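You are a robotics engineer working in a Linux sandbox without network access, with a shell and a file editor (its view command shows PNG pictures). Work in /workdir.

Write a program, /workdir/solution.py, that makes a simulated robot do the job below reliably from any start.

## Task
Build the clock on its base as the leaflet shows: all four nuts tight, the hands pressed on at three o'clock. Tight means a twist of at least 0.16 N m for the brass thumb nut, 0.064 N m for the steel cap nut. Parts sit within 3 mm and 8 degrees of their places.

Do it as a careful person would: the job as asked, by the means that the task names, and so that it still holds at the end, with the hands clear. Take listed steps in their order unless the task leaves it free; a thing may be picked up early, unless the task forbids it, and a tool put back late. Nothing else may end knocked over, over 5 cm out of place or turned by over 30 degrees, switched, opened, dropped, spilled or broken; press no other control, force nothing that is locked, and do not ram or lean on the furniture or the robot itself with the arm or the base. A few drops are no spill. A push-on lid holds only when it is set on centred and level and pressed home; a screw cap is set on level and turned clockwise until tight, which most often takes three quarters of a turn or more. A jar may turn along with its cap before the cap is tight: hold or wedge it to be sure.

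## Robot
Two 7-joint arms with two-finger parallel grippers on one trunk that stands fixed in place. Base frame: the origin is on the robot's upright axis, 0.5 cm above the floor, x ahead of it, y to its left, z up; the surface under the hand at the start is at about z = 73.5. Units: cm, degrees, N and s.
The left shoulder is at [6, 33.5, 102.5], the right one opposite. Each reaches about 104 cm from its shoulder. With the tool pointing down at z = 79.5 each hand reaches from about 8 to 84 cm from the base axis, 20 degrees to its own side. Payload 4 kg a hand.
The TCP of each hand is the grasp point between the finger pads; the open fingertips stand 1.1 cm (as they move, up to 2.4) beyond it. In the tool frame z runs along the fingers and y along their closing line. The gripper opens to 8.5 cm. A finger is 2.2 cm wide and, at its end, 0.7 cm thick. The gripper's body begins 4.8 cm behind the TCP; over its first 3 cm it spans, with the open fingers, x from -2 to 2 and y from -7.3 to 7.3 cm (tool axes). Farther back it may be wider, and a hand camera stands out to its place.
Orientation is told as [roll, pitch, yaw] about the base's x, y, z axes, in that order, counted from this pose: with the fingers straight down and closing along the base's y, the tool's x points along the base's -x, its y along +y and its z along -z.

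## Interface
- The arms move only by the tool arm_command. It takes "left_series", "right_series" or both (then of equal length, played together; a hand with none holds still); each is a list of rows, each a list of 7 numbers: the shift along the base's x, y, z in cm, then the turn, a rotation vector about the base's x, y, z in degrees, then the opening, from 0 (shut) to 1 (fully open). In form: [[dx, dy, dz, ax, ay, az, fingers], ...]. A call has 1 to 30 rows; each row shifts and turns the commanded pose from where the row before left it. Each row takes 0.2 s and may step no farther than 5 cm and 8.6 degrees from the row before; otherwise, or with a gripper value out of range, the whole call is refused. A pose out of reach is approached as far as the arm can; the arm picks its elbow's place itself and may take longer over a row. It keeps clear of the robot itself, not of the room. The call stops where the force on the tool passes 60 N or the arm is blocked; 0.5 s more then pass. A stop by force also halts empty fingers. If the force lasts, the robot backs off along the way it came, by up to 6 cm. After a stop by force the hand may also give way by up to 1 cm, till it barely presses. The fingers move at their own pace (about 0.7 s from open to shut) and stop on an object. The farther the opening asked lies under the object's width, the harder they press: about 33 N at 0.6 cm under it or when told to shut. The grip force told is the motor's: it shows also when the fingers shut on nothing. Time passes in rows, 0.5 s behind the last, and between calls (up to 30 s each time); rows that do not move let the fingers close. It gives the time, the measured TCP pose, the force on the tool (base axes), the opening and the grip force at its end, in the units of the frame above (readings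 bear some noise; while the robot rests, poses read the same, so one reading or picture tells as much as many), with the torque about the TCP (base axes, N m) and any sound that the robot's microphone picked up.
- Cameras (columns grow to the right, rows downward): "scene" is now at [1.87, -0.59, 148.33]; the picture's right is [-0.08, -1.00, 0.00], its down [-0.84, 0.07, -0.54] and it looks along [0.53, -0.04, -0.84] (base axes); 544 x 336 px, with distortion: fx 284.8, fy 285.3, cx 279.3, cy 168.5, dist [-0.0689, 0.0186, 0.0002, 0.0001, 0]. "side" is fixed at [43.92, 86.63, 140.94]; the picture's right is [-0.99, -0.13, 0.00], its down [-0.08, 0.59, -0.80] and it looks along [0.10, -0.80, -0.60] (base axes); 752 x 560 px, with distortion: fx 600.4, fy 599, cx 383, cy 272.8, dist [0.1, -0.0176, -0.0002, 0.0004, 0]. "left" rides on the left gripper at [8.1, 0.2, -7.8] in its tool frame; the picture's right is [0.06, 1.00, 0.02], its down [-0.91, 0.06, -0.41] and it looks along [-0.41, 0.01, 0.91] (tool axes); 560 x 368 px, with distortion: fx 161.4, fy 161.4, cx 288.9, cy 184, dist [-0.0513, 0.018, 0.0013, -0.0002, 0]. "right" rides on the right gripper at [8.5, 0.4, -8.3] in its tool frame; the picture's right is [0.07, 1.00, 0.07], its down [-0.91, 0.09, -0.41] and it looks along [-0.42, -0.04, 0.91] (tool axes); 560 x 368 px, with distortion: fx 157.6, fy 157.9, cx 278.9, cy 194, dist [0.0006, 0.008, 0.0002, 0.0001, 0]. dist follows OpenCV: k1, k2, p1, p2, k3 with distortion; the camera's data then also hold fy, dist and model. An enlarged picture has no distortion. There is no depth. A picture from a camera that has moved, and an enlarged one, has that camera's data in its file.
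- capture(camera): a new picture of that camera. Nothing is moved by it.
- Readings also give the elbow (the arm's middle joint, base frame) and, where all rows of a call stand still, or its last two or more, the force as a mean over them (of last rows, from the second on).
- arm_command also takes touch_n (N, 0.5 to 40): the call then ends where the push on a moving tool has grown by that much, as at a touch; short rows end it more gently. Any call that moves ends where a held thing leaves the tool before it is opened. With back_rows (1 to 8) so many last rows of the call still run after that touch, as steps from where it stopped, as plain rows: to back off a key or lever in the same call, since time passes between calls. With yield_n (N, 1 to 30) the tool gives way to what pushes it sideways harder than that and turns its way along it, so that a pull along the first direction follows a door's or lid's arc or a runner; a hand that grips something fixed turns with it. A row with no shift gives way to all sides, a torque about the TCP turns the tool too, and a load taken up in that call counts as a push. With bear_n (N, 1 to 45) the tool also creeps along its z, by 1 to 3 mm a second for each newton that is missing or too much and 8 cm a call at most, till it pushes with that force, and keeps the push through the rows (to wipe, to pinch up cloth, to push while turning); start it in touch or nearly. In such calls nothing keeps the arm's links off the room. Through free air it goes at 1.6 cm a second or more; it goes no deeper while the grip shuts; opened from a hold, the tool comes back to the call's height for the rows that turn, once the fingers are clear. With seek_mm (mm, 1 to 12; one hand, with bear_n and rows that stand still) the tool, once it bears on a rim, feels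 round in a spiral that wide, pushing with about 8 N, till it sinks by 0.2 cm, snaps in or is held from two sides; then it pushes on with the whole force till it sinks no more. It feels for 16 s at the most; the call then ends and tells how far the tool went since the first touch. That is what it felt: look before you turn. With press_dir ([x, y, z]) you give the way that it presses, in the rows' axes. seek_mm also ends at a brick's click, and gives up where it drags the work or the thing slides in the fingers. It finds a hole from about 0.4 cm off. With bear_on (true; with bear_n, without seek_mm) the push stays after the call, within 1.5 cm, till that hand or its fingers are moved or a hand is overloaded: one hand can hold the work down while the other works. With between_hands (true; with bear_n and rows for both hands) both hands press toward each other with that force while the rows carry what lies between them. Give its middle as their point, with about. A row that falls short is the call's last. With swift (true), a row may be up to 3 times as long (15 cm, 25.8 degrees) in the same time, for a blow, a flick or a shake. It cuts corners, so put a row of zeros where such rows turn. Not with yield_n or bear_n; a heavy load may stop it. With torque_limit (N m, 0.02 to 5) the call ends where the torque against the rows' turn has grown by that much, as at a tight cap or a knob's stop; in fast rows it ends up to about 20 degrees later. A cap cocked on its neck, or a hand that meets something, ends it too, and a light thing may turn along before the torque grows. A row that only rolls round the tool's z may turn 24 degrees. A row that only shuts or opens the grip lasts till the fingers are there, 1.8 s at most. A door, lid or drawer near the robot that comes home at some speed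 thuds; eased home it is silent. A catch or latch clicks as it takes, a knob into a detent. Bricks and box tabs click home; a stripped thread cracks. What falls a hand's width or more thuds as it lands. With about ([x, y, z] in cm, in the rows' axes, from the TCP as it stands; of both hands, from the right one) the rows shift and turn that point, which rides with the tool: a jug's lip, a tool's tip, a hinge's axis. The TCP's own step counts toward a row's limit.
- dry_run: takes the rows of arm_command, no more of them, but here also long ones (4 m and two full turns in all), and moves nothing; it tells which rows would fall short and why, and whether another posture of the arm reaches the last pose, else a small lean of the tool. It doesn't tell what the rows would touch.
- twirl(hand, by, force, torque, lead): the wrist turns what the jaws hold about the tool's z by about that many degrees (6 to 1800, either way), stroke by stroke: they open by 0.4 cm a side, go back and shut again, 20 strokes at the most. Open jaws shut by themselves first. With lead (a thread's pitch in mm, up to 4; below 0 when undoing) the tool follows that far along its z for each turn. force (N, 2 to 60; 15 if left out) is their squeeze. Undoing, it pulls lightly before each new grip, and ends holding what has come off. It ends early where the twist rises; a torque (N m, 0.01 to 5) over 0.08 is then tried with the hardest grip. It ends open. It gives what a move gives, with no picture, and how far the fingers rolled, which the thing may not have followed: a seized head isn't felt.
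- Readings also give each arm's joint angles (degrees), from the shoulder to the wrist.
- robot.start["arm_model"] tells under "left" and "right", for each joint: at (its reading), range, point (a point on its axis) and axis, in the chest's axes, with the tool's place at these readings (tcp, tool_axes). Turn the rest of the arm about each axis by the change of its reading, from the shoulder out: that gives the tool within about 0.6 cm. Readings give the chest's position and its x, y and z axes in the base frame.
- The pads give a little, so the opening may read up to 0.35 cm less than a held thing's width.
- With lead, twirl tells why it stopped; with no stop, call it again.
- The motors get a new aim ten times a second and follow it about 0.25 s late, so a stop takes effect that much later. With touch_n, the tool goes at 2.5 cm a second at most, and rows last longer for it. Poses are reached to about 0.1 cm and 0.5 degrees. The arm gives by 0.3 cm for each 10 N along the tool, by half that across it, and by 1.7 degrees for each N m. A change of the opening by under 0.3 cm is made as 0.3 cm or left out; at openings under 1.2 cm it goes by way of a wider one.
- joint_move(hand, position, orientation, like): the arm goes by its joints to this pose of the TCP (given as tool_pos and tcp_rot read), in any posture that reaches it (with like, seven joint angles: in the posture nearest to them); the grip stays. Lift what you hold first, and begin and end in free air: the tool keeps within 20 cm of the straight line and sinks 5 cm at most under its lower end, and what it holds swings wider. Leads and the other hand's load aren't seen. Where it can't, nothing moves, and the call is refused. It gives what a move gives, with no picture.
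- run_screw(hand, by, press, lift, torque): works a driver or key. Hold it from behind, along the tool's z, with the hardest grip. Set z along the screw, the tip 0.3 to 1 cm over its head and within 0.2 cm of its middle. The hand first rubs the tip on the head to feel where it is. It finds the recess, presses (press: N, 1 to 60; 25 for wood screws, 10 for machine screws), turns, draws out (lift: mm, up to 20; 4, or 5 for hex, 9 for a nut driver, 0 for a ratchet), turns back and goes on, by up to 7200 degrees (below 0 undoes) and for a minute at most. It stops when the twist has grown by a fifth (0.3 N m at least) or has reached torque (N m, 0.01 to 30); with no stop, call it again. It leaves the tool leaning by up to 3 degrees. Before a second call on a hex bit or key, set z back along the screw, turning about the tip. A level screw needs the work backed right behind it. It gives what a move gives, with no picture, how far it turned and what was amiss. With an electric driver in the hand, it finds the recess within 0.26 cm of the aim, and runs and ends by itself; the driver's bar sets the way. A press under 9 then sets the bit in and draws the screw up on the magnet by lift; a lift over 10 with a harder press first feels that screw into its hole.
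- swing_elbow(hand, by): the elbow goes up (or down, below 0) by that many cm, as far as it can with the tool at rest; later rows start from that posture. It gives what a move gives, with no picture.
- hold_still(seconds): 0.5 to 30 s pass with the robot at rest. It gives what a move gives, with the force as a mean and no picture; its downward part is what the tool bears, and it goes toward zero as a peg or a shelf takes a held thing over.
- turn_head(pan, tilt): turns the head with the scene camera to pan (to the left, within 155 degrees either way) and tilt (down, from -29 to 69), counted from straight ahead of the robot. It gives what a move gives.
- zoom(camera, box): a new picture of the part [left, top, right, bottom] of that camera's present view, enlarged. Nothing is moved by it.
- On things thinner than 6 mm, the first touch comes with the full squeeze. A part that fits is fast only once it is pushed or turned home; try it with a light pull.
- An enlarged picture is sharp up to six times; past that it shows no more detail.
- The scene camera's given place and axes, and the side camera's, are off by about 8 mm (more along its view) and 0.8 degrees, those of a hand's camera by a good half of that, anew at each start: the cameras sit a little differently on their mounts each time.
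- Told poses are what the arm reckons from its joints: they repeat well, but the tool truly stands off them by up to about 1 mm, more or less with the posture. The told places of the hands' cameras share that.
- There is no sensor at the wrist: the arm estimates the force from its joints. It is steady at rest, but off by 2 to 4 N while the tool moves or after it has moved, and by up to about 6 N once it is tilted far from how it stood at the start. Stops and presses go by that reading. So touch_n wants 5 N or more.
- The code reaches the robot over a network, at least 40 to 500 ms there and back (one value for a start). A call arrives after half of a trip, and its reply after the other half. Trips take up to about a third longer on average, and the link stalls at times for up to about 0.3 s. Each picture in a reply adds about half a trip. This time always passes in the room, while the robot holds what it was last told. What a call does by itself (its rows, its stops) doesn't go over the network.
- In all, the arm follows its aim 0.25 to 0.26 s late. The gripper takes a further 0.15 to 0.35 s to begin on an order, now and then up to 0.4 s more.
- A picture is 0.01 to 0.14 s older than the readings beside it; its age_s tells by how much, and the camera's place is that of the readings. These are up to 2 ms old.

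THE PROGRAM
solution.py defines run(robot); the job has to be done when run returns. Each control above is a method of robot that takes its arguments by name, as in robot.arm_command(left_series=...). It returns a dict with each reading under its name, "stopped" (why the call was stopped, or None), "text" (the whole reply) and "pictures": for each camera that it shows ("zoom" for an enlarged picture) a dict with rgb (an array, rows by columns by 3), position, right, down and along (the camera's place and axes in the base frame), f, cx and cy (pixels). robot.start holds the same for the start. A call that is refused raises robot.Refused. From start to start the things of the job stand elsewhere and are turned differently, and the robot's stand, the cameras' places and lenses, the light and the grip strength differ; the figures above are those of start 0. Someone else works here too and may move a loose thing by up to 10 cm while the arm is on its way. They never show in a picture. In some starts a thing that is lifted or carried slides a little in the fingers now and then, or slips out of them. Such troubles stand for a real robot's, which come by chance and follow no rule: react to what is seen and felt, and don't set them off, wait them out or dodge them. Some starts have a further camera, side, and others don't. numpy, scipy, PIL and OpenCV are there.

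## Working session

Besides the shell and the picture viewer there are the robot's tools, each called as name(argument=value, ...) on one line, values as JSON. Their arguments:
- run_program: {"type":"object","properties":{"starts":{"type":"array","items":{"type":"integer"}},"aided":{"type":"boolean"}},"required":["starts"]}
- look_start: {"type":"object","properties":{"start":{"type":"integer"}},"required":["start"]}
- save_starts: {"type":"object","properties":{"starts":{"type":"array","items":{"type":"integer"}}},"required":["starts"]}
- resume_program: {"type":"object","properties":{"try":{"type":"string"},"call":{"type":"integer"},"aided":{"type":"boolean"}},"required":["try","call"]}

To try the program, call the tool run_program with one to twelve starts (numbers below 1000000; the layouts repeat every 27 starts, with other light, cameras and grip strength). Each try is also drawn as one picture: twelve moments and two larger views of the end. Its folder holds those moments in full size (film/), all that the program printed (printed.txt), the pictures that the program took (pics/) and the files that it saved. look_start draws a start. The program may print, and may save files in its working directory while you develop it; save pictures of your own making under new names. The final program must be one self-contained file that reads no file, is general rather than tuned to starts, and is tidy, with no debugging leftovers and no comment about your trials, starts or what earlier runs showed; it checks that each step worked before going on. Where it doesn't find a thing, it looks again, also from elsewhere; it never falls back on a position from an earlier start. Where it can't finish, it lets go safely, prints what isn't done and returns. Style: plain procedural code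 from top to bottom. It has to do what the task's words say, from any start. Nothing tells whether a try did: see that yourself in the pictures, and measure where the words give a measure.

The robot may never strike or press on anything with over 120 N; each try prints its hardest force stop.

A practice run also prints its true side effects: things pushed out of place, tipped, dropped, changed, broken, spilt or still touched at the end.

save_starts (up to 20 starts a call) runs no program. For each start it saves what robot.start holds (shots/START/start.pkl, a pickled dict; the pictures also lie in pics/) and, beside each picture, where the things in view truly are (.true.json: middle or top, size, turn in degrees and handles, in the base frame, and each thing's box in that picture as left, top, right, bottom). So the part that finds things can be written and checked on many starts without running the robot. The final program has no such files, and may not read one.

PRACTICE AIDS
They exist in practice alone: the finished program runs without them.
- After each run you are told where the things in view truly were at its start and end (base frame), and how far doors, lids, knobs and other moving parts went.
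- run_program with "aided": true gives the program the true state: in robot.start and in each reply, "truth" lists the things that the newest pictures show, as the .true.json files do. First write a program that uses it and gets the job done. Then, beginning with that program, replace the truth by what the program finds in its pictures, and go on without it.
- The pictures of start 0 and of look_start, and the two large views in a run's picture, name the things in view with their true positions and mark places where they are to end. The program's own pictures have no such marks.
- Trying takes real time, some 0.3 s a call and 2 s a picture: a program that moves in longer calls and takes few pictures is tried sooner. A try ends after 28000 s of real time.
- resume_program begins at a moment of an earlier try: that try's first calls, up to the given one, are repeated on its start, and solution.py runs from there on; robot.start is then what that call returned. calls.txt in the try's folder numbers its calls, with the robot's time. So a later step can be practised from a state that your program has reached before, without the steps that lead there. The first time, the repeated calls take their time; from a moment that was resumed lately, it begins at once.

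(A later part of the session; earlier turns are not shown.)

```bash
cd /workdir && cat src/40_survey.py src/45_planning.py src/50_handling.py
```

```text
# ---------------------------------------------------------------- the table

def bare_table(view, points, base):
    """Which of these grid points show the bare table top, and which lie within the table's outline."""
    colour = sample(cv2.GaussianBlur(np.log(view.rgb.astype(np.float32) + 6), (0, 0), 0.8), project(view, points))
    tone = colour @ np.array([[0.15, 1, 0], [0, -1, 0.6], [0, 0, -0.6]], np.float32)
    away = abs(points - base[0])
    beside = (away[..., 0] < 15) & (away[..., 1] > 17) & (away[..., 1] < 45)
    like = norm(tone - np.median(tone[beside], 0), axis=-1) < 0.1
    smooth = cv2.morphologyEx(colour, cv2.MORPH_GRADIENT, np.ones((2, 2))).max(-1) < 0.09
    _, labels = cv2.connectedComponents(cv2.morphologyEx(np.uint8(like & smooth), cv2.MORPH_OPEN, np.ones((3, 3))))
    bare = np.isin(labels, np.flatnonzero(np.bincount(labels[beside])[1:] > 0.1 * beside.sum()) + 1)
    within = cv2.fillConvexPoly(np.zeros(bare.shape, np.uint8), cv2.convexHull(cv2.findNonZero(np.uint8(bare))), 1)
    return bare, within > 0


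def covered(view, things, points, rim):
    """Which points show within `rim` pixels of one of the things, each a (kind, pose)."""
    mask = np.zeros(view.clear.shape, np.float32)
    for kind, pose in things:
        hull = cv2.convexHull(project(view, bulk(kind, pose)).round().astype(np.int32))
        cv2.polylines(cv2.fillConvexPoly(mask, hull, 1), [hull], True, 1, 2 * rim + 1)
    return sample(mask, project(view, points)) > 0.5


def by_marks(view, pose, span):
    """The dial's pose, turned by up to `span` degrees to fit its hour ticks and the red mark on its y axis."""
    turns = np.arange(-span, span, 0.15)
    ticks = np.array([about_z(90 + 30 * hour) @ [r, 0, 1.5] for hour in range(12) for r in (7.38, 7.48, 7.58)])
    pixels = project(view, placed(pose, [ticks @ about_z(turn).T for turn in turns]))
    colour = sample(cv2.GaussianBlur(np.log(view.rgb.astype(np.float32) + 6), (0, 0), 1.0), pixels)
    seen = sample(cv2.erode(view.clear, np.ones((9, 9))), pixels) > 0.99
    dark = np.clip(np.median(colour[seen, 1]) - colour[..., 1], -0.2, 0.8) * seen
    red = (colour[..., 0] - colour[..., 1]) * seen
    score = dark[:, 3:].sum(1) / (seen[:, 3:].sum(1) + 1) + np.minimum(red[:, :3], 0.5).mean(1)
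    return pose[0], pose[1] @ about_z(turns[score.argmax()])


def spot(view, kind, pose, reach):
    """Finds a part that stands within `reach` of a pose, however it is turned; gives (score, pose)."""
    form = SHAPES[kind]
    score, pose = best_of(search(view, form, (pose[0], about_z(turn)), reach) for turn in form.turns)
    _, pose = refine([view], form, pose, [0.1, 0.1, 1e-3, 1e-4, 1e-4, 0.04])
    return score, by_marks(view, pose, 180) if kind == 'dial' else pose


def apart(kind, pose, things):
    return all(cdist(bulk(kind, pose)[:, :2], placed(other, SHAPES[name].patches[0][1])[:, :2]).min() > 0.4
               for name, other in things)


def survey(job, kinds, head=(0, 52)):
    """Maps the table by the scene camera: the leaflet, the loose parts of these kinds, clutter and bare ground."""
    park(job)
    view = look_round(job, *head)
    points = grid(job.base[0], 45, 85, 0.5)
    bare, within = bare_table(view, points, job.base)
    coarse = points[::16, ::16][within[::16, ::16]]
    fixed, found = [('base', job.base)], []
    score, pose = best_of(scan(view, 'leaflet', coarse, 5))
    if score > 0.3:
        fixed.append(('leaflet', pose))
        job.leaflet = placed(pose, np.vstack([leaflet_border(inset) for inset in np.arange(0, 14, 2)])[:, :3])
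    for kind in sorted({'bridge', 'dial'} & set(kinds)):
        score, pose = best_of(result for result in scan(view, kind, coarse + 1.2 * UP * (kind == 'bridge'), 5)
                              if not covered(view, fixed, [result[1][0]], 0))
        if score > 0.25:
            found.append((kind, spot(look_at(job, 'scene', bulk(kind, pose), 2), kind, pose, 1.5)[1]))
    busy = cv2.dilate(cv2.erode(np.uint8(within), np.ones((7, 7))) & ~bare, np.ones((5, 5))) > 0
    cells = points[::6, ::6][busy[::6, ::6]]
    cells = cells[~covered(view, fixed + [thing for thing in found if thing[0] == 'bridge'], cells + UP, 0)]
    results = {kind: [] for kind in SMALL_PARTS if kind in kinds}
    for close, group in close_ups(job, 'scene', cells, 4) if results else ():
        for kind in results:
            results[kind] += scan(close, kind, cells[group], 1.8)
    for kind in results:
        for score, pose in sorted(results[kind], key=lambda result: -result[0]):
            if score < 0.28 or sum(name == kind for name, _ in found) == kinds.count(kind):
                break
            if apart(kind, pose, found) and not covered(view, fixed, [pose[0] + UP], 0):
                found.append((kind, pose))
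                note('survey', kind, round(score, 2), pose[0], off_truth(job, kind, pose))
    job.loose = [SimpleNamespace(kind=kind, pose=pose) for kind, pose in found]
    job.clutter = points[within & ~bare & ~covered(view, fixed + found, points, 3)] + UP
    job.bare = points[::6, ::6][cv2.distanceTransform(np.uint8(bare), cv2.DIST_L2, 3)[::6, ::6] > 7]


# ---------------------------------------------------------------- choosing a hand and a hold

def holds(kind):
    """Ways to hold a part, as (cost, tool pose in the part's frame)."""
    height, width, depth = GRIPS[kind]
    places = [(0.0, (0, 0), 0)]
    if kind == 'bridge':
        places = [(0.5 * abs(x), (x, 0), heading) for x in (0, -2.5, 2.5, -4, 4) for heading in (0, 180)]
    elif kind == 'dial':
        places = [(0.0, 6.58 * about_z(a)[:2, 0], a + b) for a in range(0, 360, 10) for b in (-90, 90)]
    elif len(SHAPES[kind].turns) > 1:
        places = [(0.0, (0, 0), heading) for heading in range(0, 360, 10)]
    for tilt, aside, cost in ((0, 0, 0), (0, 0.45, 0.6), (12, 0.3, 0.8), (22, 0.55, 1.3), (32, 0.7, 2), (42, 0.7, 3.2)):
        for extra, (x, y), heading in places:
            axes = tool_axes(heading, tilt)
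            touch = np.array([x, y, height - depth + (1.1 - aside) * np.sin(np.radians(tilt))])
            yield cost + extra, (touch - axes @ [-aside, 0, fingertip(width)], axes)


def like_poses(kind, pose):
    """The poses in which a part looks the same as in this one."""
    step = 180 if kind == 'bridge' else 360 if kind == 'dial' or len(SHAPES[kind].turns) > 1 else 10
    return [(pose[0], pose[1] @ about_z(turn)) for turn in range(0, 360, step)]


def nearest_like(kind, pose, axes):
    """The pose, turned as near to these axes as the part's symmetry allows."""
    likes = like_poses(kind, pose)
    if len(likes) > 2:
        return pose[0], pose[1] @ about_z(bearing(axes[:, 0] @ pose[1]))
    return max(likes, key=lambda like: like[1][:, 0] @ axes[:, 0])


def load_of(kind, hold):
    return np.vstack([bulk(kind, inverse(hold))[::3], inverse(hold)[0]])


def reach_cost(job, hand, pose, load):
    return (strain(hand, *pose) + strain(hand, *aloft(job, pose, load))) / 2 + 0.001 * abs(posture(hand, *pose)[0][6])


def ways_to_take(job, hand, kind, pose, hold, around):
    """Gives (cost, tool pose, opening) for each way to take the part from this pose."""
    load = load_of(kind, hold)
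    for at in (chain(like, hold) for like in like_poses(kind, pose)):
        cost = reach_cost(job, hand, at, load)
        for extra, play in ((0, 1.4), (0.5, 0.6)) if cost < np.inf else ():
            opening = GRIPS[kind][1] + play
            cramp = crowding(room(around, at, opening)) + min(2.0, crowding(room(job.clutter, at, opening)))
            yield cost + extra + cramp, at, opening


def ways_to_put(job, hand, kind, pose, hold, around, fall):
    """Gives (cost, tool pose, drop) for each way to put the part there, letting go up to `fall` cm early."""
    load = load_of(kind, hold)
    for at in (chain(like, hold) for like in like_poses(kind, pose)):
        cost = reach_cost(job, hand, at, load)
        for drop in (0, 0.7, 1.4, 2.1) if cost < np.inf else ():
            if drop <= fall:
                yield cost + drop + crowding(room(around, shifted(at, UP * drop), GRIPS[kind][1] + 0.5)), at, drop


def cheapest(ways):
    return min(ways, key=lambda way: way[0], default=(np.inf, None, None))


def plan(job, part, source, target, fall=0.0):
    """The best way for one hand to bring a part from one pose to another."""
    around = obstacles(job, part)
    best = SimpleNamespace(cost=np.inf)
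    for cost, hold in holds(part.kind):
        for hand in SIDE if cost < best.cost else ():
            put_cost, put, drop = cheapest(ways_to_put(job, hand, part.kind, target, hold, around, fall))
            if cost + put_cost < best.cost:
                take_cost, take, opening = cheapest(ways_to_take(job, hand, part.kind, source, hold, around))
                if cost + put_cost + take_cost < best.cost:
                    best = SimpleNamespace(cost=cost + put_cost + take_cost, hand=hand, hold=hold, take=take,
                                           opening=opening, put=put, drop=drop)
    return best


# ---------------------------------------------------------------- taking a part

def vantage(job, hand, pose, points, load=np.zeros((1, 3))):
    """A tool pose high up and some way off this one, for a second line of sight on the points."""
    heading = tool_angles(hand, *pose)[0]
    others = [aloft(job, shifted(pose, 9 * about_z(heading + a)[:, 0]), load) for a in (180, 135, 225, 90, 270, 0)]
    return min(others, key=lambda other: max(0.5, strain(hand, *other)) + crowding(room(job.leaflet, other, WIDEST))
               - 3 * in_frame(lens(job, hand, other), points).mean())


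def fit(views, kind, starts, doubt):
    """The best fit of a part to the views from several starting poses; a lean too small to trust is dropped."""
    score, pose = best_of(refine(views, SHAPES[kind], start, doubt, (6, 4, 3, 2, 1.5, 1.2)) for start in starts)
    if lean_of(pose[1]) < min(2.5, 4 / GRIPS[kind][0]):
        score, pose = refine(views, SHAPES[kind], upright(pose), [*doubt[:3], 1e-4, 1e-4, doubt[5]])
    return score, by_marks(views[-1], pose, 12) if kind == 'dial' else pose


def inspect(job, part, way):
    """Finds the part's exact pose from high up and from just above it; false if it is not where it was."""
    hand, kind = way.hand, part.kind
    height, _, depth = GRIPS[kind]
    planned = chain(way.take, inverse(way.hold))
    job.opening[hand] = WIDEST
    travel(job, hand, vantage(job, hand, way.take, bulk(kind, planned)))
    score, pose = spot(look_at(job, hand, bulk(kind, planned), 3), kind, planned, 2.5)
    note('spot', kind, score, off_truth(job, kind, pose))
    if score < 0.2:
        return False
    high = look_at(job, hand, bulk(kind, pose), 0.8)
    hover = shifted(way.take, pose[0] - planned[0] + UP * (depth + 2.3))
    job.opening[hand] = way.opening
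    travel(job, hand, hover)
    move(job, hand, hover, pace=3)
    low = look_at(job, hand, bulk(kind, shifted(pose, 0.5 * UP)), 1.0)
    top = pose[0] + UP * height
    starts = [shifted(pose, at_height(high, project(high, top), job.base[0][2] + height + rise) - top)
              for rise in np.arange(-0.2, 1.7, 0.2)]
    score, pose = fit([high, low], kind, starts, [0.2, 0.2, 0.3, 0.03, 0.03, 0.05])
    part.pose = nearest_like(kind, pose, planned[1])
    note('inspect', kind, score, off_truth(job, kind, pose), 'lean', lean_of(pose[1]), keep=(kind, pose, job.mounts[hand]))
    return score > 0.35 and part.pose[1][:, 0] @ planned[1][:, 0] > 0.97


def holding(job, hand, kind):
    return job.opening[hand] == 0 and abs(job.reading[hand + '_opening'] + 0.05 - GRIPS[kind][1]) < 0.35


def take(job, part, way):
    """Grips the part and lifts it; gives its pose in the tool's frame, or None if it did not come along."""
    hand = way.hand
    at = chain(part.pose, way.hold)
    move(job, hand, shifted(at, UP * (GRIPS[part.kind][2] + 0.6)))
    blocked = lift(job, hand, at[0][2] - tool(job, hand)[0][2], pace=0.4, touch_n=11)
    miss = (at[0] - tool(job, hand)[0]) @ at[1]
    if not blocked or norm(miss) < 0.2:
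        grip(job, hand, 0)
    lift(job, hand, 3, pace=0.75)
    note('take', part.kind, miss, job.reading[hand + '_opening'])
    return shifted(inverse(way.hold), miss * [1, 0, 1]) if holding(job, hand, part.kind) else None


def in_hand(job, hand, kind, held):
    """Looks at the part between the fingers; gives its pose in the tool's frame."""
    now = tool(job, hand)
    pose = chain(now, held)
    view = look_at(job, hand, bulk(kind, pose), 0.8)
    ahead = np.cross(UP, now[1][:, 1])
    doubt = [0.1, 0.1, 1e-3, 0.02, 0.02, 0.05]
    score, seen = fit([view], kind, [shifted(pose, ahead * by) for by in np.arange(-0.6, 0.7, 0.15)], doubt)
    if kind in POINTERS:
        score, seen = fit([view], kind, [turned(seen, turn) for turn in np.arange(-30, 31, 1.5)], doubt)
    note('in hand', kind, score, (seen[0] - pose[0]) @ np.column_stack([ahead, now[1][:, 1], UP]), 'lean', lean_of(seen[1]), off_truth(job, kind, seen), job.reading[hand + '_opening'], keep=(kind, pose, job.mounts[hand], seen))
    return chain(inverse(now), nearest_like(kind, seen, pose[1])) if score > 0.3 else held


def let_go(job, hand, kind):
    grip(job, hand, GRIPS[kind][1] + 0.5)
    lift(job, hand, GRIPS[kind][2] + 2.5, pace=1.0)


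# ---------------------------------------------------------------- setting a part on its pin

def seat_of(step):
    return np.array([*PINS[step.pin][:2], step.home]), about_z(step.direction)


def locate_base(job, hand, goal, kind=None, held=None):
    """Finds the base anew from the pins near a tool pose, seen from two places; ends above that pose."""
    load = load_of(kind, inverse(held)) if held else np.zeros((1, 3))
    fitted = [name for name, _ in job.fitted]
    names = ['centre', 'three', 'nine', 'bell'] + ['barrel', 'third', 'escape', 'anchor'] * ('bridge' not in fitted)
    names += ['one', 'five', 'seven', 'eleven'] * ('dial' not in fitted)
    if kind not in ('bridge', 'dial'):
        names = sorted(names, key=lambda name: norm((pin_tip(job.base, name) - goal[0])[:2]))[:6]
    tips = np.array([pin_tip(job.base, name) for name in names])
    sightings = []
    for station in (vantage(job, hand, goal, tips, load), goal):
        travel(job, hand, station, load)
        wide = lens(job, hand)
        free = cdist(project(wide, tips), project(wide, placed(tool(job, hand), load))).min(1) > 12
        sightings += sight_pins(job, hand, job.base, [name for name, seen in zip(names, free) if seen], 0.6)
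    if len(sightings) < 4:
        return False
    _, base, misses = adjust(sightings, job.mounts[hand], job.base, MOUNT_DOUBT / 1000, [0.5, 0.5, 0.1, 3])
    note('locate', len(sightings), np.percentile(misses, [50, 75, 100]), base[0] - job.base[0], off_truth(job, 'base', base))
    if (misses < 0.1).sum() < max(4, 0.6 * len(misses)):
        return False
    job.base = base
    return True


def foot(job, hand, held):
    """Height of the held part's foot over the table."""
    return chain(tool(job, hand), held)[0][2] - job.base[0][2]


def settle(job, hand, held, target, lever=0.0):
    """Brings the held part right over a pose. The arm leaves out tiny steps, so each rides on a hop."""
    for tolerance in (0.025, 0.03, 0.035, 0.045, 0.055, 0.065):
        now = chain(tool(job, hand), held)
        turn = wrap(bearing(target[1][:, 0]) - bearing(now[1][:, 0])) * (lever > 0)
        if norm((target[0] - now[0])[:2]) + abs(np.radians(turn)) * lever / 2 < tolerance:
            break
        goal = chain((target[0] + 0.3 * UP, about_z(turn) @ now[1]), inverse(held))
        send(job, hand, np.round(rows_through([tool(job, hand), goal, shifted(goal, -0.3 * UP)]) + [STILL], 4))
    note('settle', tolerance, chain(tool(job, hand), held)[0] - target[0], turn)


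def lower(job, hand, held, level, pace):
    """Lowers the held part until its foot is at a level or it rests on something; gives the foot's height."""
    for _ in range(4):
        height = foot(job, hand, held)
        if not lift(job, hand, level - height, pace=pace, touch_n=8) or height - foot(job, hand, held) < 0.1:
            break
    return foot(job, hand, held)


def set_on(job, step, way, held):
    """Threads the held part on its pin and lowers it; gives its pose in the tool's frame, or None."""
    hand, kind = way.hand, step.kind
    target = nearest_like(kind, chain(job.base, seat_of(step)), chain(way.put, held)[1])
    gates = [PINS['centre'][2]] * (kind == 'bridge') + [step.entry]
    held = in_hand(job, hand, kind, held)
    move(job, hand, aloft(job, chain(target, inverse(held)), load_of(kind, inverse(held))))
    for gate in gates:
        above = shifted(target, UP * (gate + 0.3 - step.home))
        for attempt in range(4):
            move(job, hand, chain(above, inverse(held)), pace=1.5)
            if not holding(job, hand, kind):
                return None
            held = in_hand(job, hand, kind, held)
            settle(job, hand, held, above, {'bridge': 11.8, 'dial': 6.6}.get(kind, 0))
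            height = lower(job, hand, held, gate - 0.55, 0.15)
            note('gate', attempt, height - gate, job.reading[hand + '_force'])
            if height > gate - 0.3 and attempt:
                send(job, hand, [STILL] * 3, bear_n=8, seek_mm=3.5, press_dir=[0, 0, -1])
                height = foot(job, hand, held)
                note('seek', height - gate, job.reading[hand + '_force'])
            if height < gate - 0.3:
                break
            lift(job, hand, 0.4)
        else:
            return None
    height = lower(job, hand, held, step.home + way.drop - 0.1 * (not way.drop), 0.4)
    note('lowered', height - step.home, way.drop, job.reading[hand + '_force'], job.reading[hand + '_opening'])
    return held


def press_home(job, hand, step):
    """Presses a clock hand down by its hub, with the fingertips astride the arbor, until it snaps on."""
    axes = tool(job, hand)[1]
    hub = shifted(chain(job.base, seat_of(step)), UP * (GRIPS[step.kind][0] + 0.45))
    held = np.array([-min(1.1, tool_angles(hand, *tool(job, hand))[1] / 8), 0, fingertip(0.85)]), axes.T @ hub[1]
    move(job, hand, chain(hub, inverse(held)), pace=1.0)
    settle(job, hand, held, hub)
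    grip(job, hand, 0.85)
    job.heard = ''
    for force in (12, 22, 32, 40, 40):
        if 'snap' not in job.heard:
            lift(job, hand, -0.6 - 0.04 * force, pace=0.15, touch_n=force)
            note('press', force, foot(job, hand, held) - step.home - 0.9, job.heard, job.reading[hand + '_opening'])
    lift(job, hand, 0.4)
    let_go(job, hand, step.kind)
    return 'snap' in job.heard


def height_on_pin(job, hand, step):
    """How far above its home the part is seen to sit on its pin; infinite if it is not there or points amiss."""
    kind = step.kind
    seat = chain(job.base, seat_of(step))
    points = bulk(kind, shifted(seat, 0.3 * UP))
    views = [look_at(job, hand, points, 1)]
    job.opening[hand] = GRIPS[kind][1] + 0.5
    move(job, hand, aloft(job, tool(job, hand)))
    job.opening[hand] = WIDEST
    travel(job, hand, vantage(job, hand, tool(job, hand), points))
    views.append(look_at(job, hand, points, 1))
    score, pose = fit(views, kind, [shifted(seat, UP * rise) for rise in np.arange(0, 2.5, 0.2)],
                      [0.05, 0.05, 0.2, 0.01, 0.01, 0.05])
    if kind in POINTERS:
        score, pose = fit(views, kind, [turned(pose, turn) for turn in np.arange(-30, 31, 1.5)], [0.05, 0.05, 0.2, 0.01, 0.01, 0.05])
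    shift, turn = chain(inverse(seat), nearest_like(kind, pose, seat[1]))
    note('seated', kind, score, shift, bearing(turn[:, 0]), 'true', off_truth(job, kind, seat), keep=(kind, seat, job.mounts[hand], pose))
    return shift[2] if score > 0.25 and norm(shift[:2]) < 0.35 and abs(bearing(turn[:, 0])) < 6 else np.inf
```

```bash
cd /workdir && cat src/60_nuts.py src/90_run.py; cat dev/n.sh dev/env.py dev/ed.py
```

```text
# ---------------------------------------------------------------- nuts

def plan_strokes(job, step):
    """The hand, the hold, and the nut's direction at the start of a stroke with the stroke's length."""
    around, seat = obstacles(job), chain(job.base, seat_of(step))
    ways = []
    for (cost, hold), hand in product(holds(step.kind), SIDE):
        ahead = azimuth(hand, seat[0])
        poses = [chain((seat[0], about_z(ahead + turn)), hold) for turn in range(150, -151, -10)]
        costs = np.array([reach_cost(job, hand, pose, load_of(step.kind, hold))
                          + crowding(room(around, pose, GRIPS[step.kind][1] + 0.8)) for pose in poses])
        ways += [(cost + costs[first:last + 1].max() + 40 / (last - first) + 0.2 * (hand != job.at_work),
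                  (hand, hold, ahead + 150 - 10 * first, 10 * (last - first)))
                 for first in range(31) for last in range(first + 4, min(31, first + 25))]
    if cheapest(ways)[0] == np.inf:
        raise GiveUp(f'there is no room to turn the {step.kind}')
    return cheapest(ways)[1]


def swing(job, hand, held, deg, rise, **options):
    """Turns the tool about the nut's axis."""
    now = tool(job, hand)
    if abs(held[0][0]) < 0.01 and now[1][2, 2] < -0.999:
        count = int(abs(deg) / 20.1) + 1
        return send(job, hand, [[0, 0, rise / count, 0, 0, deg / count]] * count, **options)
    count = int(abs(deg) / 8.4) + 1
    nut, hold = chain(now, held), inverse(held)
    poses = [chain(shifted(turned(nut, deg * part), UP * rise * part), hold) for part in np.linspace(0, 1, count + 1)]
    return send(job, hand, rows_through(poses), **options)


def tighten(job, step):
    """Turns the nut clockwise, stroke by stroke, until the twist stops it again and again."""
    hand, hold, first, length = plan_strokes(job, step)
    note('strokes', hand, tool_angles(hand, *hold)[1], inverse(hold)[0], first, length)
    held, wide = inverse(hold), GRIPS[step.kind][1] + 0.8
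    job.opening[hand] = wide
    locate_base(job, hand, chain((chain(job.base, seat_of(step))[0], about_z(first)), hold))
    home = chain(job.base, seat_of(step))[0], about_z(first)
    rise, stops = step.entry - 0.82 - step.home, []
    move(job, hand, chain(shifted(home, UP * (rise + 1.5)), hold))
    while sum(stops[-4:]) < 3 and rise > -0.4:
        nut = shifted(home, UP * max(rise, 0))
        move(job, hand, chain(nut, hold), pace=0.8)
        settle(job, hand, held, nut)
        grip(job, hand, 0)
        if not holding(job, hand, step.kind):
            break
        before = tool_angles(hand, *tool(job, hand))[0]
        stop = swing(job, hand, held, -length, -PITCH * length / 360 * (rise > 0), torque_limit=TWIST[step.kind])
        done = before - tool_angles(hand, *tool(job, hand))[0]
        stops.append('torque' in (stop or ''))
        rise -= PITCH * done / 360
        note('stroke', round(done), stops[-1], rise, job.reading[hand + '_force'], job.reading[hand + '_moment'], job.reading[hand + '_opening'])
        grip(job, hand, wide)
        swing(job, hand, held, done, 0)
    let_go(job, hand, step.kind)
    return height_on_pin(job, hand, step) < 0.2 and sum(stops[-4:]) >= 3


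# ---------------------------------------------------------------- the job

def relay(job, part, target, fall):
    """The way to a bare place from which the part can be taken to its target."""
    middle = np.array([48.0, 0.0, job.base[0][2]])
    others = obstacles(job, part)[:, :2]
    places = sorted(job.bare[cdist(job.bare[:, :2], others).min(1) > 5], key=lambda place: norm(place - middle))
    for batch in np.array_split(places[:120:4], 10):
        ways = []
        for pose in product(batch, map(about_z, range(0, 360, 45))):
            if cdist(bulk(part.kind, pose)[:, :2], job.bare[:, :2]).min(1).max() < 3:
                there = plan(job, part, part.pose, pose)
                ways.append((there.cost + plan(job, part, pose, target, fall).cost, there))
        if cheapest(ways)[0] < np.inf:
            return cheapest(ways)[1]
    raise GiveUp(f'the {part.kind} is out of reach')


def set_down(job, part, way, held):
    travel(job, way.hand, way.put, load_of(part.kind, way.hold))
    move(job, way.hand, shifted(way.put, 1.2 * UP), pace=3)
    lower(job, way.hand, held, -0.1, 0.3)
    part.pose = upright(chain(tool(job, way.hand), held))
    let_go(job, way.hand, part.kind)


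def bring(job, step):
    """One attempt to fetch a part and set it on its pin."""
    target = chain(job.base, seat_of(step))
    plans = [(plan(job, part, part.pose, target, step.fall), part) for part in job.loose if part.kind == step.kind]
    if not plans:
        return 'lost'
    way, part = min(plans, key=lambda pair: pair[0].cost)
    direct = way.cost < np.inf
    way = way if direct else relay(job, part, target, step.fall)
    note('==', step.kind, step.pin, 'direct' if direct else 'RELAY', way.hand, way.cost, tool_angles(way.hand, *way.take), tool_angles(way.hand, *way.put)[0], way.opening, way.drop)
    held = inspect(job, part, way) and take(job, part, way)
    if not held:
        return 'lost'
    if not direct:
        set_down(job, part, way, held)
        return 'relayed'
    locate_base(job, way.hand, way.put, step.kind, held)
    job.heard = ''
    held = holding(job, way.hand, step.kind) and set_on(job, step, way, held)
    if not held:
        if holding(job, way.hand, step.kind):
            raise GiveUp('no way in')
        return 'lost'
    if step.kind in POINTERS:
        in_hand(job, way.hand, step.kind, held)
    let_go(job, way.hand, step.kind)
    if step.kind.endswith('hand'):
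        look_at(job, way.hand, bulk(step.kind, target), 1)
        note('resting', off_truth(job, step.kind, chain(job.base, seat_of(step))))
        press_home(job, way.hand, step)
    job.loose = [other for other in job.loose if other is not part]
    height_on_pin(job, way.hand, step)
    return 'done'


def prepare(robot):
    job = SimpleNamespace(robot=robot, reading=robot.start, opening=dict.fromkeys(SIDE, WIDEST), at_work=None,
                          mounts={camera: np.zeros(6) for camera in (*SIDE, 'scene')}, ways_round=(0, 180),
                          leaflet=np.zeros((0, 3)), fitted=[], loose=[], heard='')
    job.lenses = {hand: make_view(robot.start['pictures'][hand], np.zeros(6)) for hand in SIDE}
    job.brackets = {hand: chain(inverse(tool(job, hand)), job.lenses[hand].told) for hand in SIDE}
    return job


def get_bearings(job):
    for hand in SIDE:
        joint_move(job, hand, *park_pose(hand))
    job.base = find_base(job, 73.5)
    survey(job, [])
    for hand in SIDE:
        calibrate(job, hand)
    park(job)
    align_scene_camera(job)
    survey(job, [step.kind for step in STEPS])


def build(job):
    for step in STEPS[len(job.fitted):]:
        note('state', len(job.fitted), keep=snapshot(job))
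        for _ in range(5):
            outcome = bring(job, step)
            if outcome == 'done':
                break
            if outcome == 'lost':
                note('LOST', step.kind)
                survey(job, [later.kind for later in STEPS[len(job.fitted):]])
        else:
            raise GiveUp(f'the {step.kind} could not be set on its pin')
        if step.kind in TWIST:
            note('TIGHT', tighten(job, step))
        job.fitted.append((step.kind, seat_of(step)))
    park(job)


def run(robot):
    job = prepare(robot)
    get_bearings(job)
    build(job)
#!/bin/bash
# n.sh RUN START [grep pattern] [from call] [to call]
awk -v a=${4:-0} -v b=${5:-99999} '/^#/{n=substr($1,2)+0} n>=a&&n<=b' /workdir/runs/$(printf %03d $1)_start$2/notes.txt | grep -E "${3:-.}" | sed -e 's/  */ /g; s/\([^0-9]\)0\./\1./g; s/ t[0-9]* / /' | cut -c1-${W:-140}
import sys,glob,time; sys.path.insert(0,'/workdir/dev')
from lg import *
for _f in sorted(glob.glob('/workdir/src/*.py')): exec(compile(open(_f).read(),_f,'exec'),globals())
np.set_printoptions(precision=3,suppress=True,linewidth=200)
Z6=np.zeros(6)
KIND={'spring barrel':'barrel','centre wheel':'centre wheel','copper third wheel':'third wheel','steel escape wheel':'escape wheel','black anchor':'anchor','clock bell':'bell','small hour wheel':'hour wheel','brass thumb nut':'thumb nut','short hour hand':'hour hand','long minute hand':'minute hand','steel cap nut':'cap nut','brass bridge':'bridge','dial ring':'dial','clock base':'base'}
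def tpose(t):
    k=KIND[t['name']]; yaw=t['yaw']+{'anchor':180,'minute hand':90}.get(k,0); off={'anchor':.43,'hour hand':2.13,'minute hand':3.2}.get(k,0)
    return np.r_[t['centre'][:2],t['foot_top_z'][0]]-about_z(yaw)[:,0]*off,about_z(yaw)
def crop(v,Es,P,half,size=200):
    c=project(v,P); sc=size/2/(half*pixels_per_cm(v,P)); M=np.array([[sc,0,size/2-sc*c[0]],[0,sc,size/2-sc*c[1]]])
    im=cv2.warpAffine((v.rgb*(.6+.4*v.clear[...,None])+(1-v.clear[...,None])*[0,0,60]).astype(np.uint8),M,(size,size),flags=cv2.INTER_CUBIC)
    for E in Es:
        for u in project(v,E[:,:3])*sc+M[:,2]:
            x,y=int(round(u[0])),int(round(u[1]))
            if 0<=x<size and 0<=y<size: im[y,x]=(255,0,255)
    return im
def draw(v,Es):
    im=(v.rgb*(.6+.4*v.clear[...,None])+(1-v.clear[...,None])*[0,0,60]).astype(np.uint8)
    for E in Es:
        for u in project(v,E[:,:3]):
            x,y=int(round(u[0])),int(round(u[1]))
            if 0<=x<im.shape[1] and 0<=y<im.shape[0]: im[y:y+2,x:x+1]=(255,0,255)
    return im
def reading_at(L,i):
    while not(isinstance(L[i][2],dict) and 'left_tool_pos' in L[i][2]): i-=1
    return L[i][2]
def view_at(L,i,mount=Z6):
    cam=L[i][1]['camera']; r=reading_at(L,i)
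    return make_view(pic(L[i]),mount,[placed(tool(SimpleNamespace(reading=r),cam),c*[1,sd,1]) for c in gripper_solids(r[cam+'_opening'])[:4] for sd in (-1,1)] if cam in SIDE else ())

def note(*a): print(*a)
def off_truth(*a): return ''
def kept(run): return pickle.load(open(folder(run)+'/kept.pkl','rb'))
def inspections(runs,kinds=None):
    for run in runs:
        L=calls(run)
        for n,tag,k in kept(run):
            if tag=='inspect' and (kinds is None or k[0] in kinds):
                idx=[i for i in range(n+1) if L[i][0] in('zoom','capture')][-2:]
                T=[tpose(t) for i in idx for t in L[i][2].get('truth',[]) if KIND.get(t['name'])==k[0]]
                yield SimpleNamespace(run=run,n=n,kind=k[0],pose=k[1],views=[view_at(L,i,k[2]) for i in idx],true=min(T,key=lambda t:norm(t[0]-k[1][0])) if T else None)
def sub(f,*pairs):
    f='/workdir/'+(f if '/' in f else __import__('glob').glob('src/'+f+'*',root_dir='/workdir')[0]); s=open(f).read()
    for a,b in zip(pairs[::2],pairs[1::2]):
        if isinstance(a,tuple):
            i=s.index(a[0]); j=s.index(a[1],i+1) if a[1] else len(s); s=s[:i]+b+s[j:]
        else:
            assert s.count(a)==1,(f,s.count(a),a); s=s.replace(a,b)
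    open(f,'w').write(s)
```

```bash
cd /workdir && cat runs/015_start62/printed.txt | head; tail -22 runs/015_start62/calls.txt; echo; dev/n.sh 15 27 '.' 300 | tail -60
```

```text
27 36.0 s zoom
28 38.5 s arm_command
29 38.7 s zoom
30 39.0 s zoom
31 39.4 s zoom
32 39.7 s zoom
33 40.1 s zoom
34 40.5 s zoom
35 40.8 s zoom
36 43.5 s arm_command
37 43.6 s zoom
38 44.0 s zoom
39 44.4 s zoom
40 44.7 s zoom
41 45.1 s zoom
42 45.4 s zoom
43 45.8 s zoom
44 48.8 s arm_command
45 49.0 s zoom
46 49.4 s zoom
47 49.7 s zoom
48 50.1 s zoom

#301 survey minute hand .5 [ 37.5 -27.68 73.23] off [ 4.05 -.89 .53] 90.0 tilt 90
#301 survey thumb nut .86 [ 44.52 -23.4 73.23] off [ .02 -. -.07] tilt 0
#301 survey cap nut .71 [42.68 29.51 73.23] off [-.12 -.09 -.07] tilt 0
#301 == minute hand centre direct left .63 [-136. -. .] -78.0 2.9 0
#303 spot minute hand .35 off [ 4.1 -.96 .53] 89.8 tilt 90
#307 inspect minute hand .41 off [ 4.2 -.91 .76] 91.6 tilt 90 lean .0
#311 >> ['stopped in row 3 (left hand): the held thing left the tool; the commanded pose is now the measured o']
#311 take minute hand [.01 .05 .24] .0
#311 LOST minute hand
#338 survey minute hand .46 [ 37.21 -27.45 73.23] off [3.84 .26 .53] 90.0 tilt 90
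#338 survey thumb nut .87 [ 44.51 -23.41 73.23] off [ .01 -.01 -.07] tilt 0
#338 survey cap nut .7 [42.68 29.51 73.23] off [-.12 -.09 -.07] tilt 0
#338 == minute hand centre direct left .53 [-44. -. .] 2.0 2.9 0
#340 spot minute hand .42 off [ 4.29 -.04 .53] 91.2 tilt 90
#344 inspect minute hand .41 off [ 4.27 -.08 .37] 90.6 tilt 90 lean .0
#348 take minute hand [-.04 .04 -.01] .92
#348 LOST minute hand
#376 survey minute hand .38 [ 92.45 -49.63 73.23] off [ 72.68 -120.19 -29.57] -166.0 tilt 90
#376 survey thumb nut .88 [ 44.51 -23.41 73.23] off [ .01 -.01 -.07] tilt 0
#376 survey cap nut .7 [42.68 29.51 73.23] off [-.12 -.09 -.07] tilt 0
#376 == minute hand centre RELAY right 4.61 [-18. 32. .] 100.0 2.9 0
#378 spot minute hand .39 off [ 72.77 -120.23 -29.67] -161.8 tilt 90
#382 inspect minute hand .27 off [ 72.36 -120.05 -28.26] -161.3 tilt 90 lean .0
#382 LOST minute hand
#410 survey minute hand .37 [ 92.45 -49.63 73.23] off [ 72.68 -120.19 -29.57] -166.0 tilt 90
#410 survey thumb nut .87 [ 44.51 -23.41 73.23] off [ .01 -.01 -.07] tilt 0
#410 survey cap nut .71 [42.68 29.51 73.23] off [-.12 -.09 -.07] tilt 0
#410 == minute hand centre RELAY right 4.61 [-18. 32. .] 100.0 2.9 0
#412 spot minute hand .39 off [ 72.89 -120.31 -29.57] -161.8 tilt 90
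#416 inspect minute hand .26 off [ 72.92 -120.37 -29.64] -160.6 tilt 90 lean .0
#416 LOST minute hand
#444 survey minute hand .38 [ 92.45 -49.63 73.23] off [ 72.58 -120.19 -29.57] -166.0 tilt 90
#444 survey thumb nut .87 [ 44.51 -23.41 73.23] off [ .01 -.01 -.07] tilt 0
#444 survey cap nut .71 [42.68 29.51 73.23] off [-.12 -.09 -.07] tilt 0
#444 Traceback (most recent call last):
 File "solution.py", line 1425, in run
 try: _run(w)
 ~~~~^^^
 File "solution.py", line 1339, in run
 build(job)
 ~~~~~^^^^^
 File "solution.py", line 1329, in build
 raise GiveUp(f'the {step.kind} could not be set on its pin')
<run_path>.GiveUp: the minute hand could not be set on its pin
#444 calls 444 real 1161 cpu 169
```

```bash
cd /workdir && W=200 dev/n.sh 15 55 '==|stroke|wind|twirl|rest|press|seated|in hand .* hand|heard|lowered' 
```

```text
#117 == bridge centre direct left 2.21 [-73.52 -. . ] -73.02 3.6 0
#159 lowered .01 0 [.2, .6, 1.2] 2.21
#165 seated bridge .68 [ .07 -.03 .02] -.12 true off [ .03 .04 -.01] .1 tilt 0
#165 == hour wheel centre direct left .82 [-20. -. .] -42.9 2.1 0
#197 lowered .04 0 [-1.5, 1.1, 6.0] 1.49
#203 seated hour wheel .5 [.04 .01 .02] .0 true off [-.07 .04 -.01] tilt 0
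#203 == hour hand centre direct right 1.95 [-108. 22. .] 67.12 2.9 0
#227 in hand hour hand .69 [-.03 -.01 -.01] lean .0 off [-.05 -.01 -.09] 1.7 tilt 0 1.49
#230 in hand hour hand .66 [ .04 -.02 -. ] lean .0 off [-.08 -.02 -.01] 2.3 tilt 1 1.49
#238 lowered 1.62 0 [-.6, .3, -.1] 1.49
#239 in hand hour hand .68 [-.02 .06 .01] lean .0 off [ .06 -.06 -.11] .2 tilt 0 1.49
#242 resting off [-. .01 -.14] 10.0 tilt 0
#247 >> ['heard: snap']
#247 press 12 -.09 heard: snap .76
#254 seated hour hand .64 [-. -.01 -.06] -10.11 true off [-. .01 -.04] 10.0 tilt 0
#254 == minute hand centre direct right 1.68 [ 6. 22. .] 47.05 2.9 0
#274 in hand minute hand .73 [-.03 -.04 .06] lean .0 off [-.09 .04 .05] -.2 tilt 1 1.39
#277 in hand minute hand .67 [ .07 -.03 .06] lean .0 off [-.05 .12 .22] -.8 tilt 1 1.39
#283 lowered .29 0 [-.2, .7, 5.2] 1.39
#284 in hand minute hand .62 [ .01 -.04 .05] lean .0 off [-.04 .09 .21] -.5 tilt 1 1.39
#287 resting off [-.04 .07 .56] -2.0 tilt 6
#290 press 12 .06 .82
#291 >> ['heard: snap']
#291 press 22 -.08 heard: snap .82
#298 seated minute hand .7 [ .02 -.01 . ] 2.24 true off [-.04 -.03 -.04] -2.0 tilt 0
#298 == cap nut centre direct left .3 [70. -. .] -12.96 3.2 0
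#328 lowered .66 0 [-.2, .7, 2.3] 1.82
#334 seated cap nut .71 [-. . .59] .0 true off [ .02 .04 -.64] tilt 0
#334 strokes cap nut left -.0 240
#353 stroke 34 torque grew by the a z .63 slip -1 [.2 .1 . . ] 33.1
#361 stroke 241 z .53 slip 1 [-1.8 -.8 2. .01] 33.0
#369 stroke 240 z .53 slip 0 [-.9 -.6 1.1 -.03] 33.0
#376 stroke 240 z .43 slip 2 [.5 .8 3.6 . ] 32.8
#384 stroke 240 z .33 slip -1 [-.8 2.1 .6 .13] 32.9
#392 stroke 240 z .33 slip 0 [-1.6 . 2.3 . ] 32.5
#399 stroke 92 torque grew by the a z .23 slip 1 [ . .2 .1 -.02] 32.9
#406 stroke 18 torque grew by the a z .23 slip 0 [-.1 .3 . -.04] 32.5
#418 stroke 240 z .23 slip -1 [-.6 -.1 1.8 -.02] 32.3
#427 stroke 93 torque grew by the a z .13 slip 1 [-.4 -.1 . -. ] 33.0
#434 stroke 196 torque grew by the a z .13 slip 1 [ . .1 .4 -. ] 33.5
#442 stroke 240 z .03 slip -1 [-.2 .5 1. .09] 32.4
#448 stroke 52 torque grew by the a z .03 slip 18 [ 1.2 -.5 .1 -.02] 32.6
#456 wind 3 3 [.4 .2 .1 .1] .06 1.82 (np.float64(.03), -176.0)
#463 wind 6 3 [-.3 .6 -.1 .11] .11 1.75 (np.float64(.03), 179.0)
#469 wind 6 1 [-.2 -2.3 -.6 .11] .1 1.75 (np.float64(.03), 172.0)
#478 wind 12 3 [ 3.8 .6 -.9 .28] .23 1.75 (np.float64(.03), 172.0)
#485 wind 12 3 [.4 .3 .3 .18] .13 1.75 (np.float64(.03), 172.0)
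#493 wind 20 3 [ .9 .3 -.5 .2] .15 1.82 (np.float64(.03), 172.0)
#500 wind 40 5 [-.3 . -.7 .05] -.01 1.75 (np.float64(.03), 172.0)
#510 wind 6 3 [-.1 .2 .6 .23] .22 1.75 (np.float64(.03), 172.0)
#512 >> ['fingers rolled: .0', 'strokes: 2', 'stopped: the twist at the wrist rose to the torque asked for']
#513 twirl .07 ['fingers rolled: .0', 'strokes: 2', 'stopped: the twist at the wrist rose to the torque asked for'] (np.float64(.03), 173.0)
#515 >> ['fingers rolled: 2.0', 'strokes: 2', 'stopped: the twist at the wrist rose to the torque asked for']
#516 twirl .1 ['fingers rolled: 2.0', 'strokes: 2', 'stopped: the twist at the wrist rose to the torque asked for'] (np.float64(.03), 175.0)
#521 >> ['fingers rolled: 2.0', 'strokes: 2', 'stopped: the twist at the wrist rose to the torque asked for']
#522 twirl .2 ['fingers rolled: 2.0', 'strokes: 2', 'stopped: the twist at the wrist rose to the torque asked for'] (np.float64(.03), 174.0)
#524 >> ['fingers rolled: 120.0', 'strokes: 2']
#525 twirl .3 ['fingers rolled: 120.0', 'strokes: 2'] (np.float64(.03), 172.0)
#527 == thumb nut three direct left 1.21 [-90. 12. .] -22.86 3.6 0
#538 >> ['heard: thud', 'stopped in row 6 (left hand): the held thing left the tool; the commanded pose is now the measured o']
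#568 == thumb nut three direct left 1.16 [-50. 12. .] -22.94 3.6 0
#598 lowered .65 0 [-.5, 1.5, 4.1] 2.11
#604 seated thumb nut .76 [ . -. .66] .0 true off [ .01 .05 -.62] tilt 0
#604 strokes thumb nut left 12.0 140
#628 stroke 140 z .61 slip 0 [-2.1 -1.3 -3.3 .03] 32.9
#634 stroke 20 torque grew by the a z .61 slip 0 [ .5 .2 . -.01] 32.8
#641 stroke 140 z .61 slip 1 [-.5 .1 .1 .01] 33.2
#647 stroke 90 torque grew by the a z .51 slip 6 [. .4 .4 .02] 32.6
#654 stroke 140 z .51 slip 0 [.1 .3 . .01] 32.2
#666 stroke 62 torque grew by the a z .51 slip 6 [-.1 .7 -1.1 -.04] 32.6
#674 stroke 140 z .41 slip 0 [-.4 -.7 .7 .02] 32.9
#680 stroke 138 torque grew by the a z .41 slip 0 [-.2 . -.1 -.02] 32.8
#691 stroke 60 torque grew by the a z .41 slip 0 [ .2 -.1 .1 -.02] 33.0
#700 stroke 27 torque grew by the a z .41 slip -4 [-.4 1.6 . -.04] 32.8
#707 stroke 118 torque grew by the a z .31 slip 0 [ .1 -.1 . .02] 32.3
#718 stroke 124 torque grew by the a z .31 slip 7 [-.3 1.5 1.1 -.02] 32.9
#725 stroke 140 z .31 slip -1 [-.5 .2 -.1 -.01] 32.5
#735 stroke 140 z .21 slip -4 [ .9 .7 -.1 -.05] 32.7
#743 stroke 140 z .21 slip 5 [-.2 .6 . -.01] 32.7
#751 stroke 79 torque grew by the a z .21 slip 5 [-.1 .9 .7 .1] 32.8
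#761 stroke 50 torque grew by the a z .21 slip 0 [-.1 .1 .4 -.03] 32.9
#767 stroke 19 torque grew by the a z .21 slip -4 [-.5 .3 .5 -.01] 33.4
#774 stroke 140 z .11 slip 0 [-.2 .2 . -.05] 32.6
#785 stroke 62 torque grew by the a z .11 slip 1 [-.1 .6 .2 -.03] 32.8
#791 stroke 140 z .11 slip -5 [ .2 -.1 . .02] 32.9
#799 stroke 64 torque grew by the a z .01 slip 4 [ .4 -.1 -.1 -.11] 32.6
#805 stroke 35 torque grew by the a z .01 slip 17 [-.6 .1 .8 -.34] 33.0
#816 wind 3 3 [-.1 1.4 .4 .43] .16 2.24 (np.float64(.01), -104.0)
#825 wind 6 3 [ 2.3 -.6 -.1 .23] .11 2.28 (np.float64(.01), -104.0)
#834 wind 6 1 [ .8 -.4 -1.1 .27] .13 2.28 (np.float64(.01), -104.0)
#842 wind 12 3 [-.1 .2 .7 .19] -.04 2.28 (np.float64(.01), -104.0)
#853 wind 12 3 [ 1.6 -3.9 1.6 .37] .27 2.28 (np.float64(.01), -104.0)
#861 wind 20 3 [ .1 . -1.3 .13] -.03 2.28 (np.float64(.01), -105.0)
#871 wind 40 5 [ 1.1 -1.5 -.6 .38] .23 2.15 (np.float64(.01), -105.0)
#881 wind 6 3 [.8 .4 . .21] .13 2.28 (np.float64(.01), -105.0)
```

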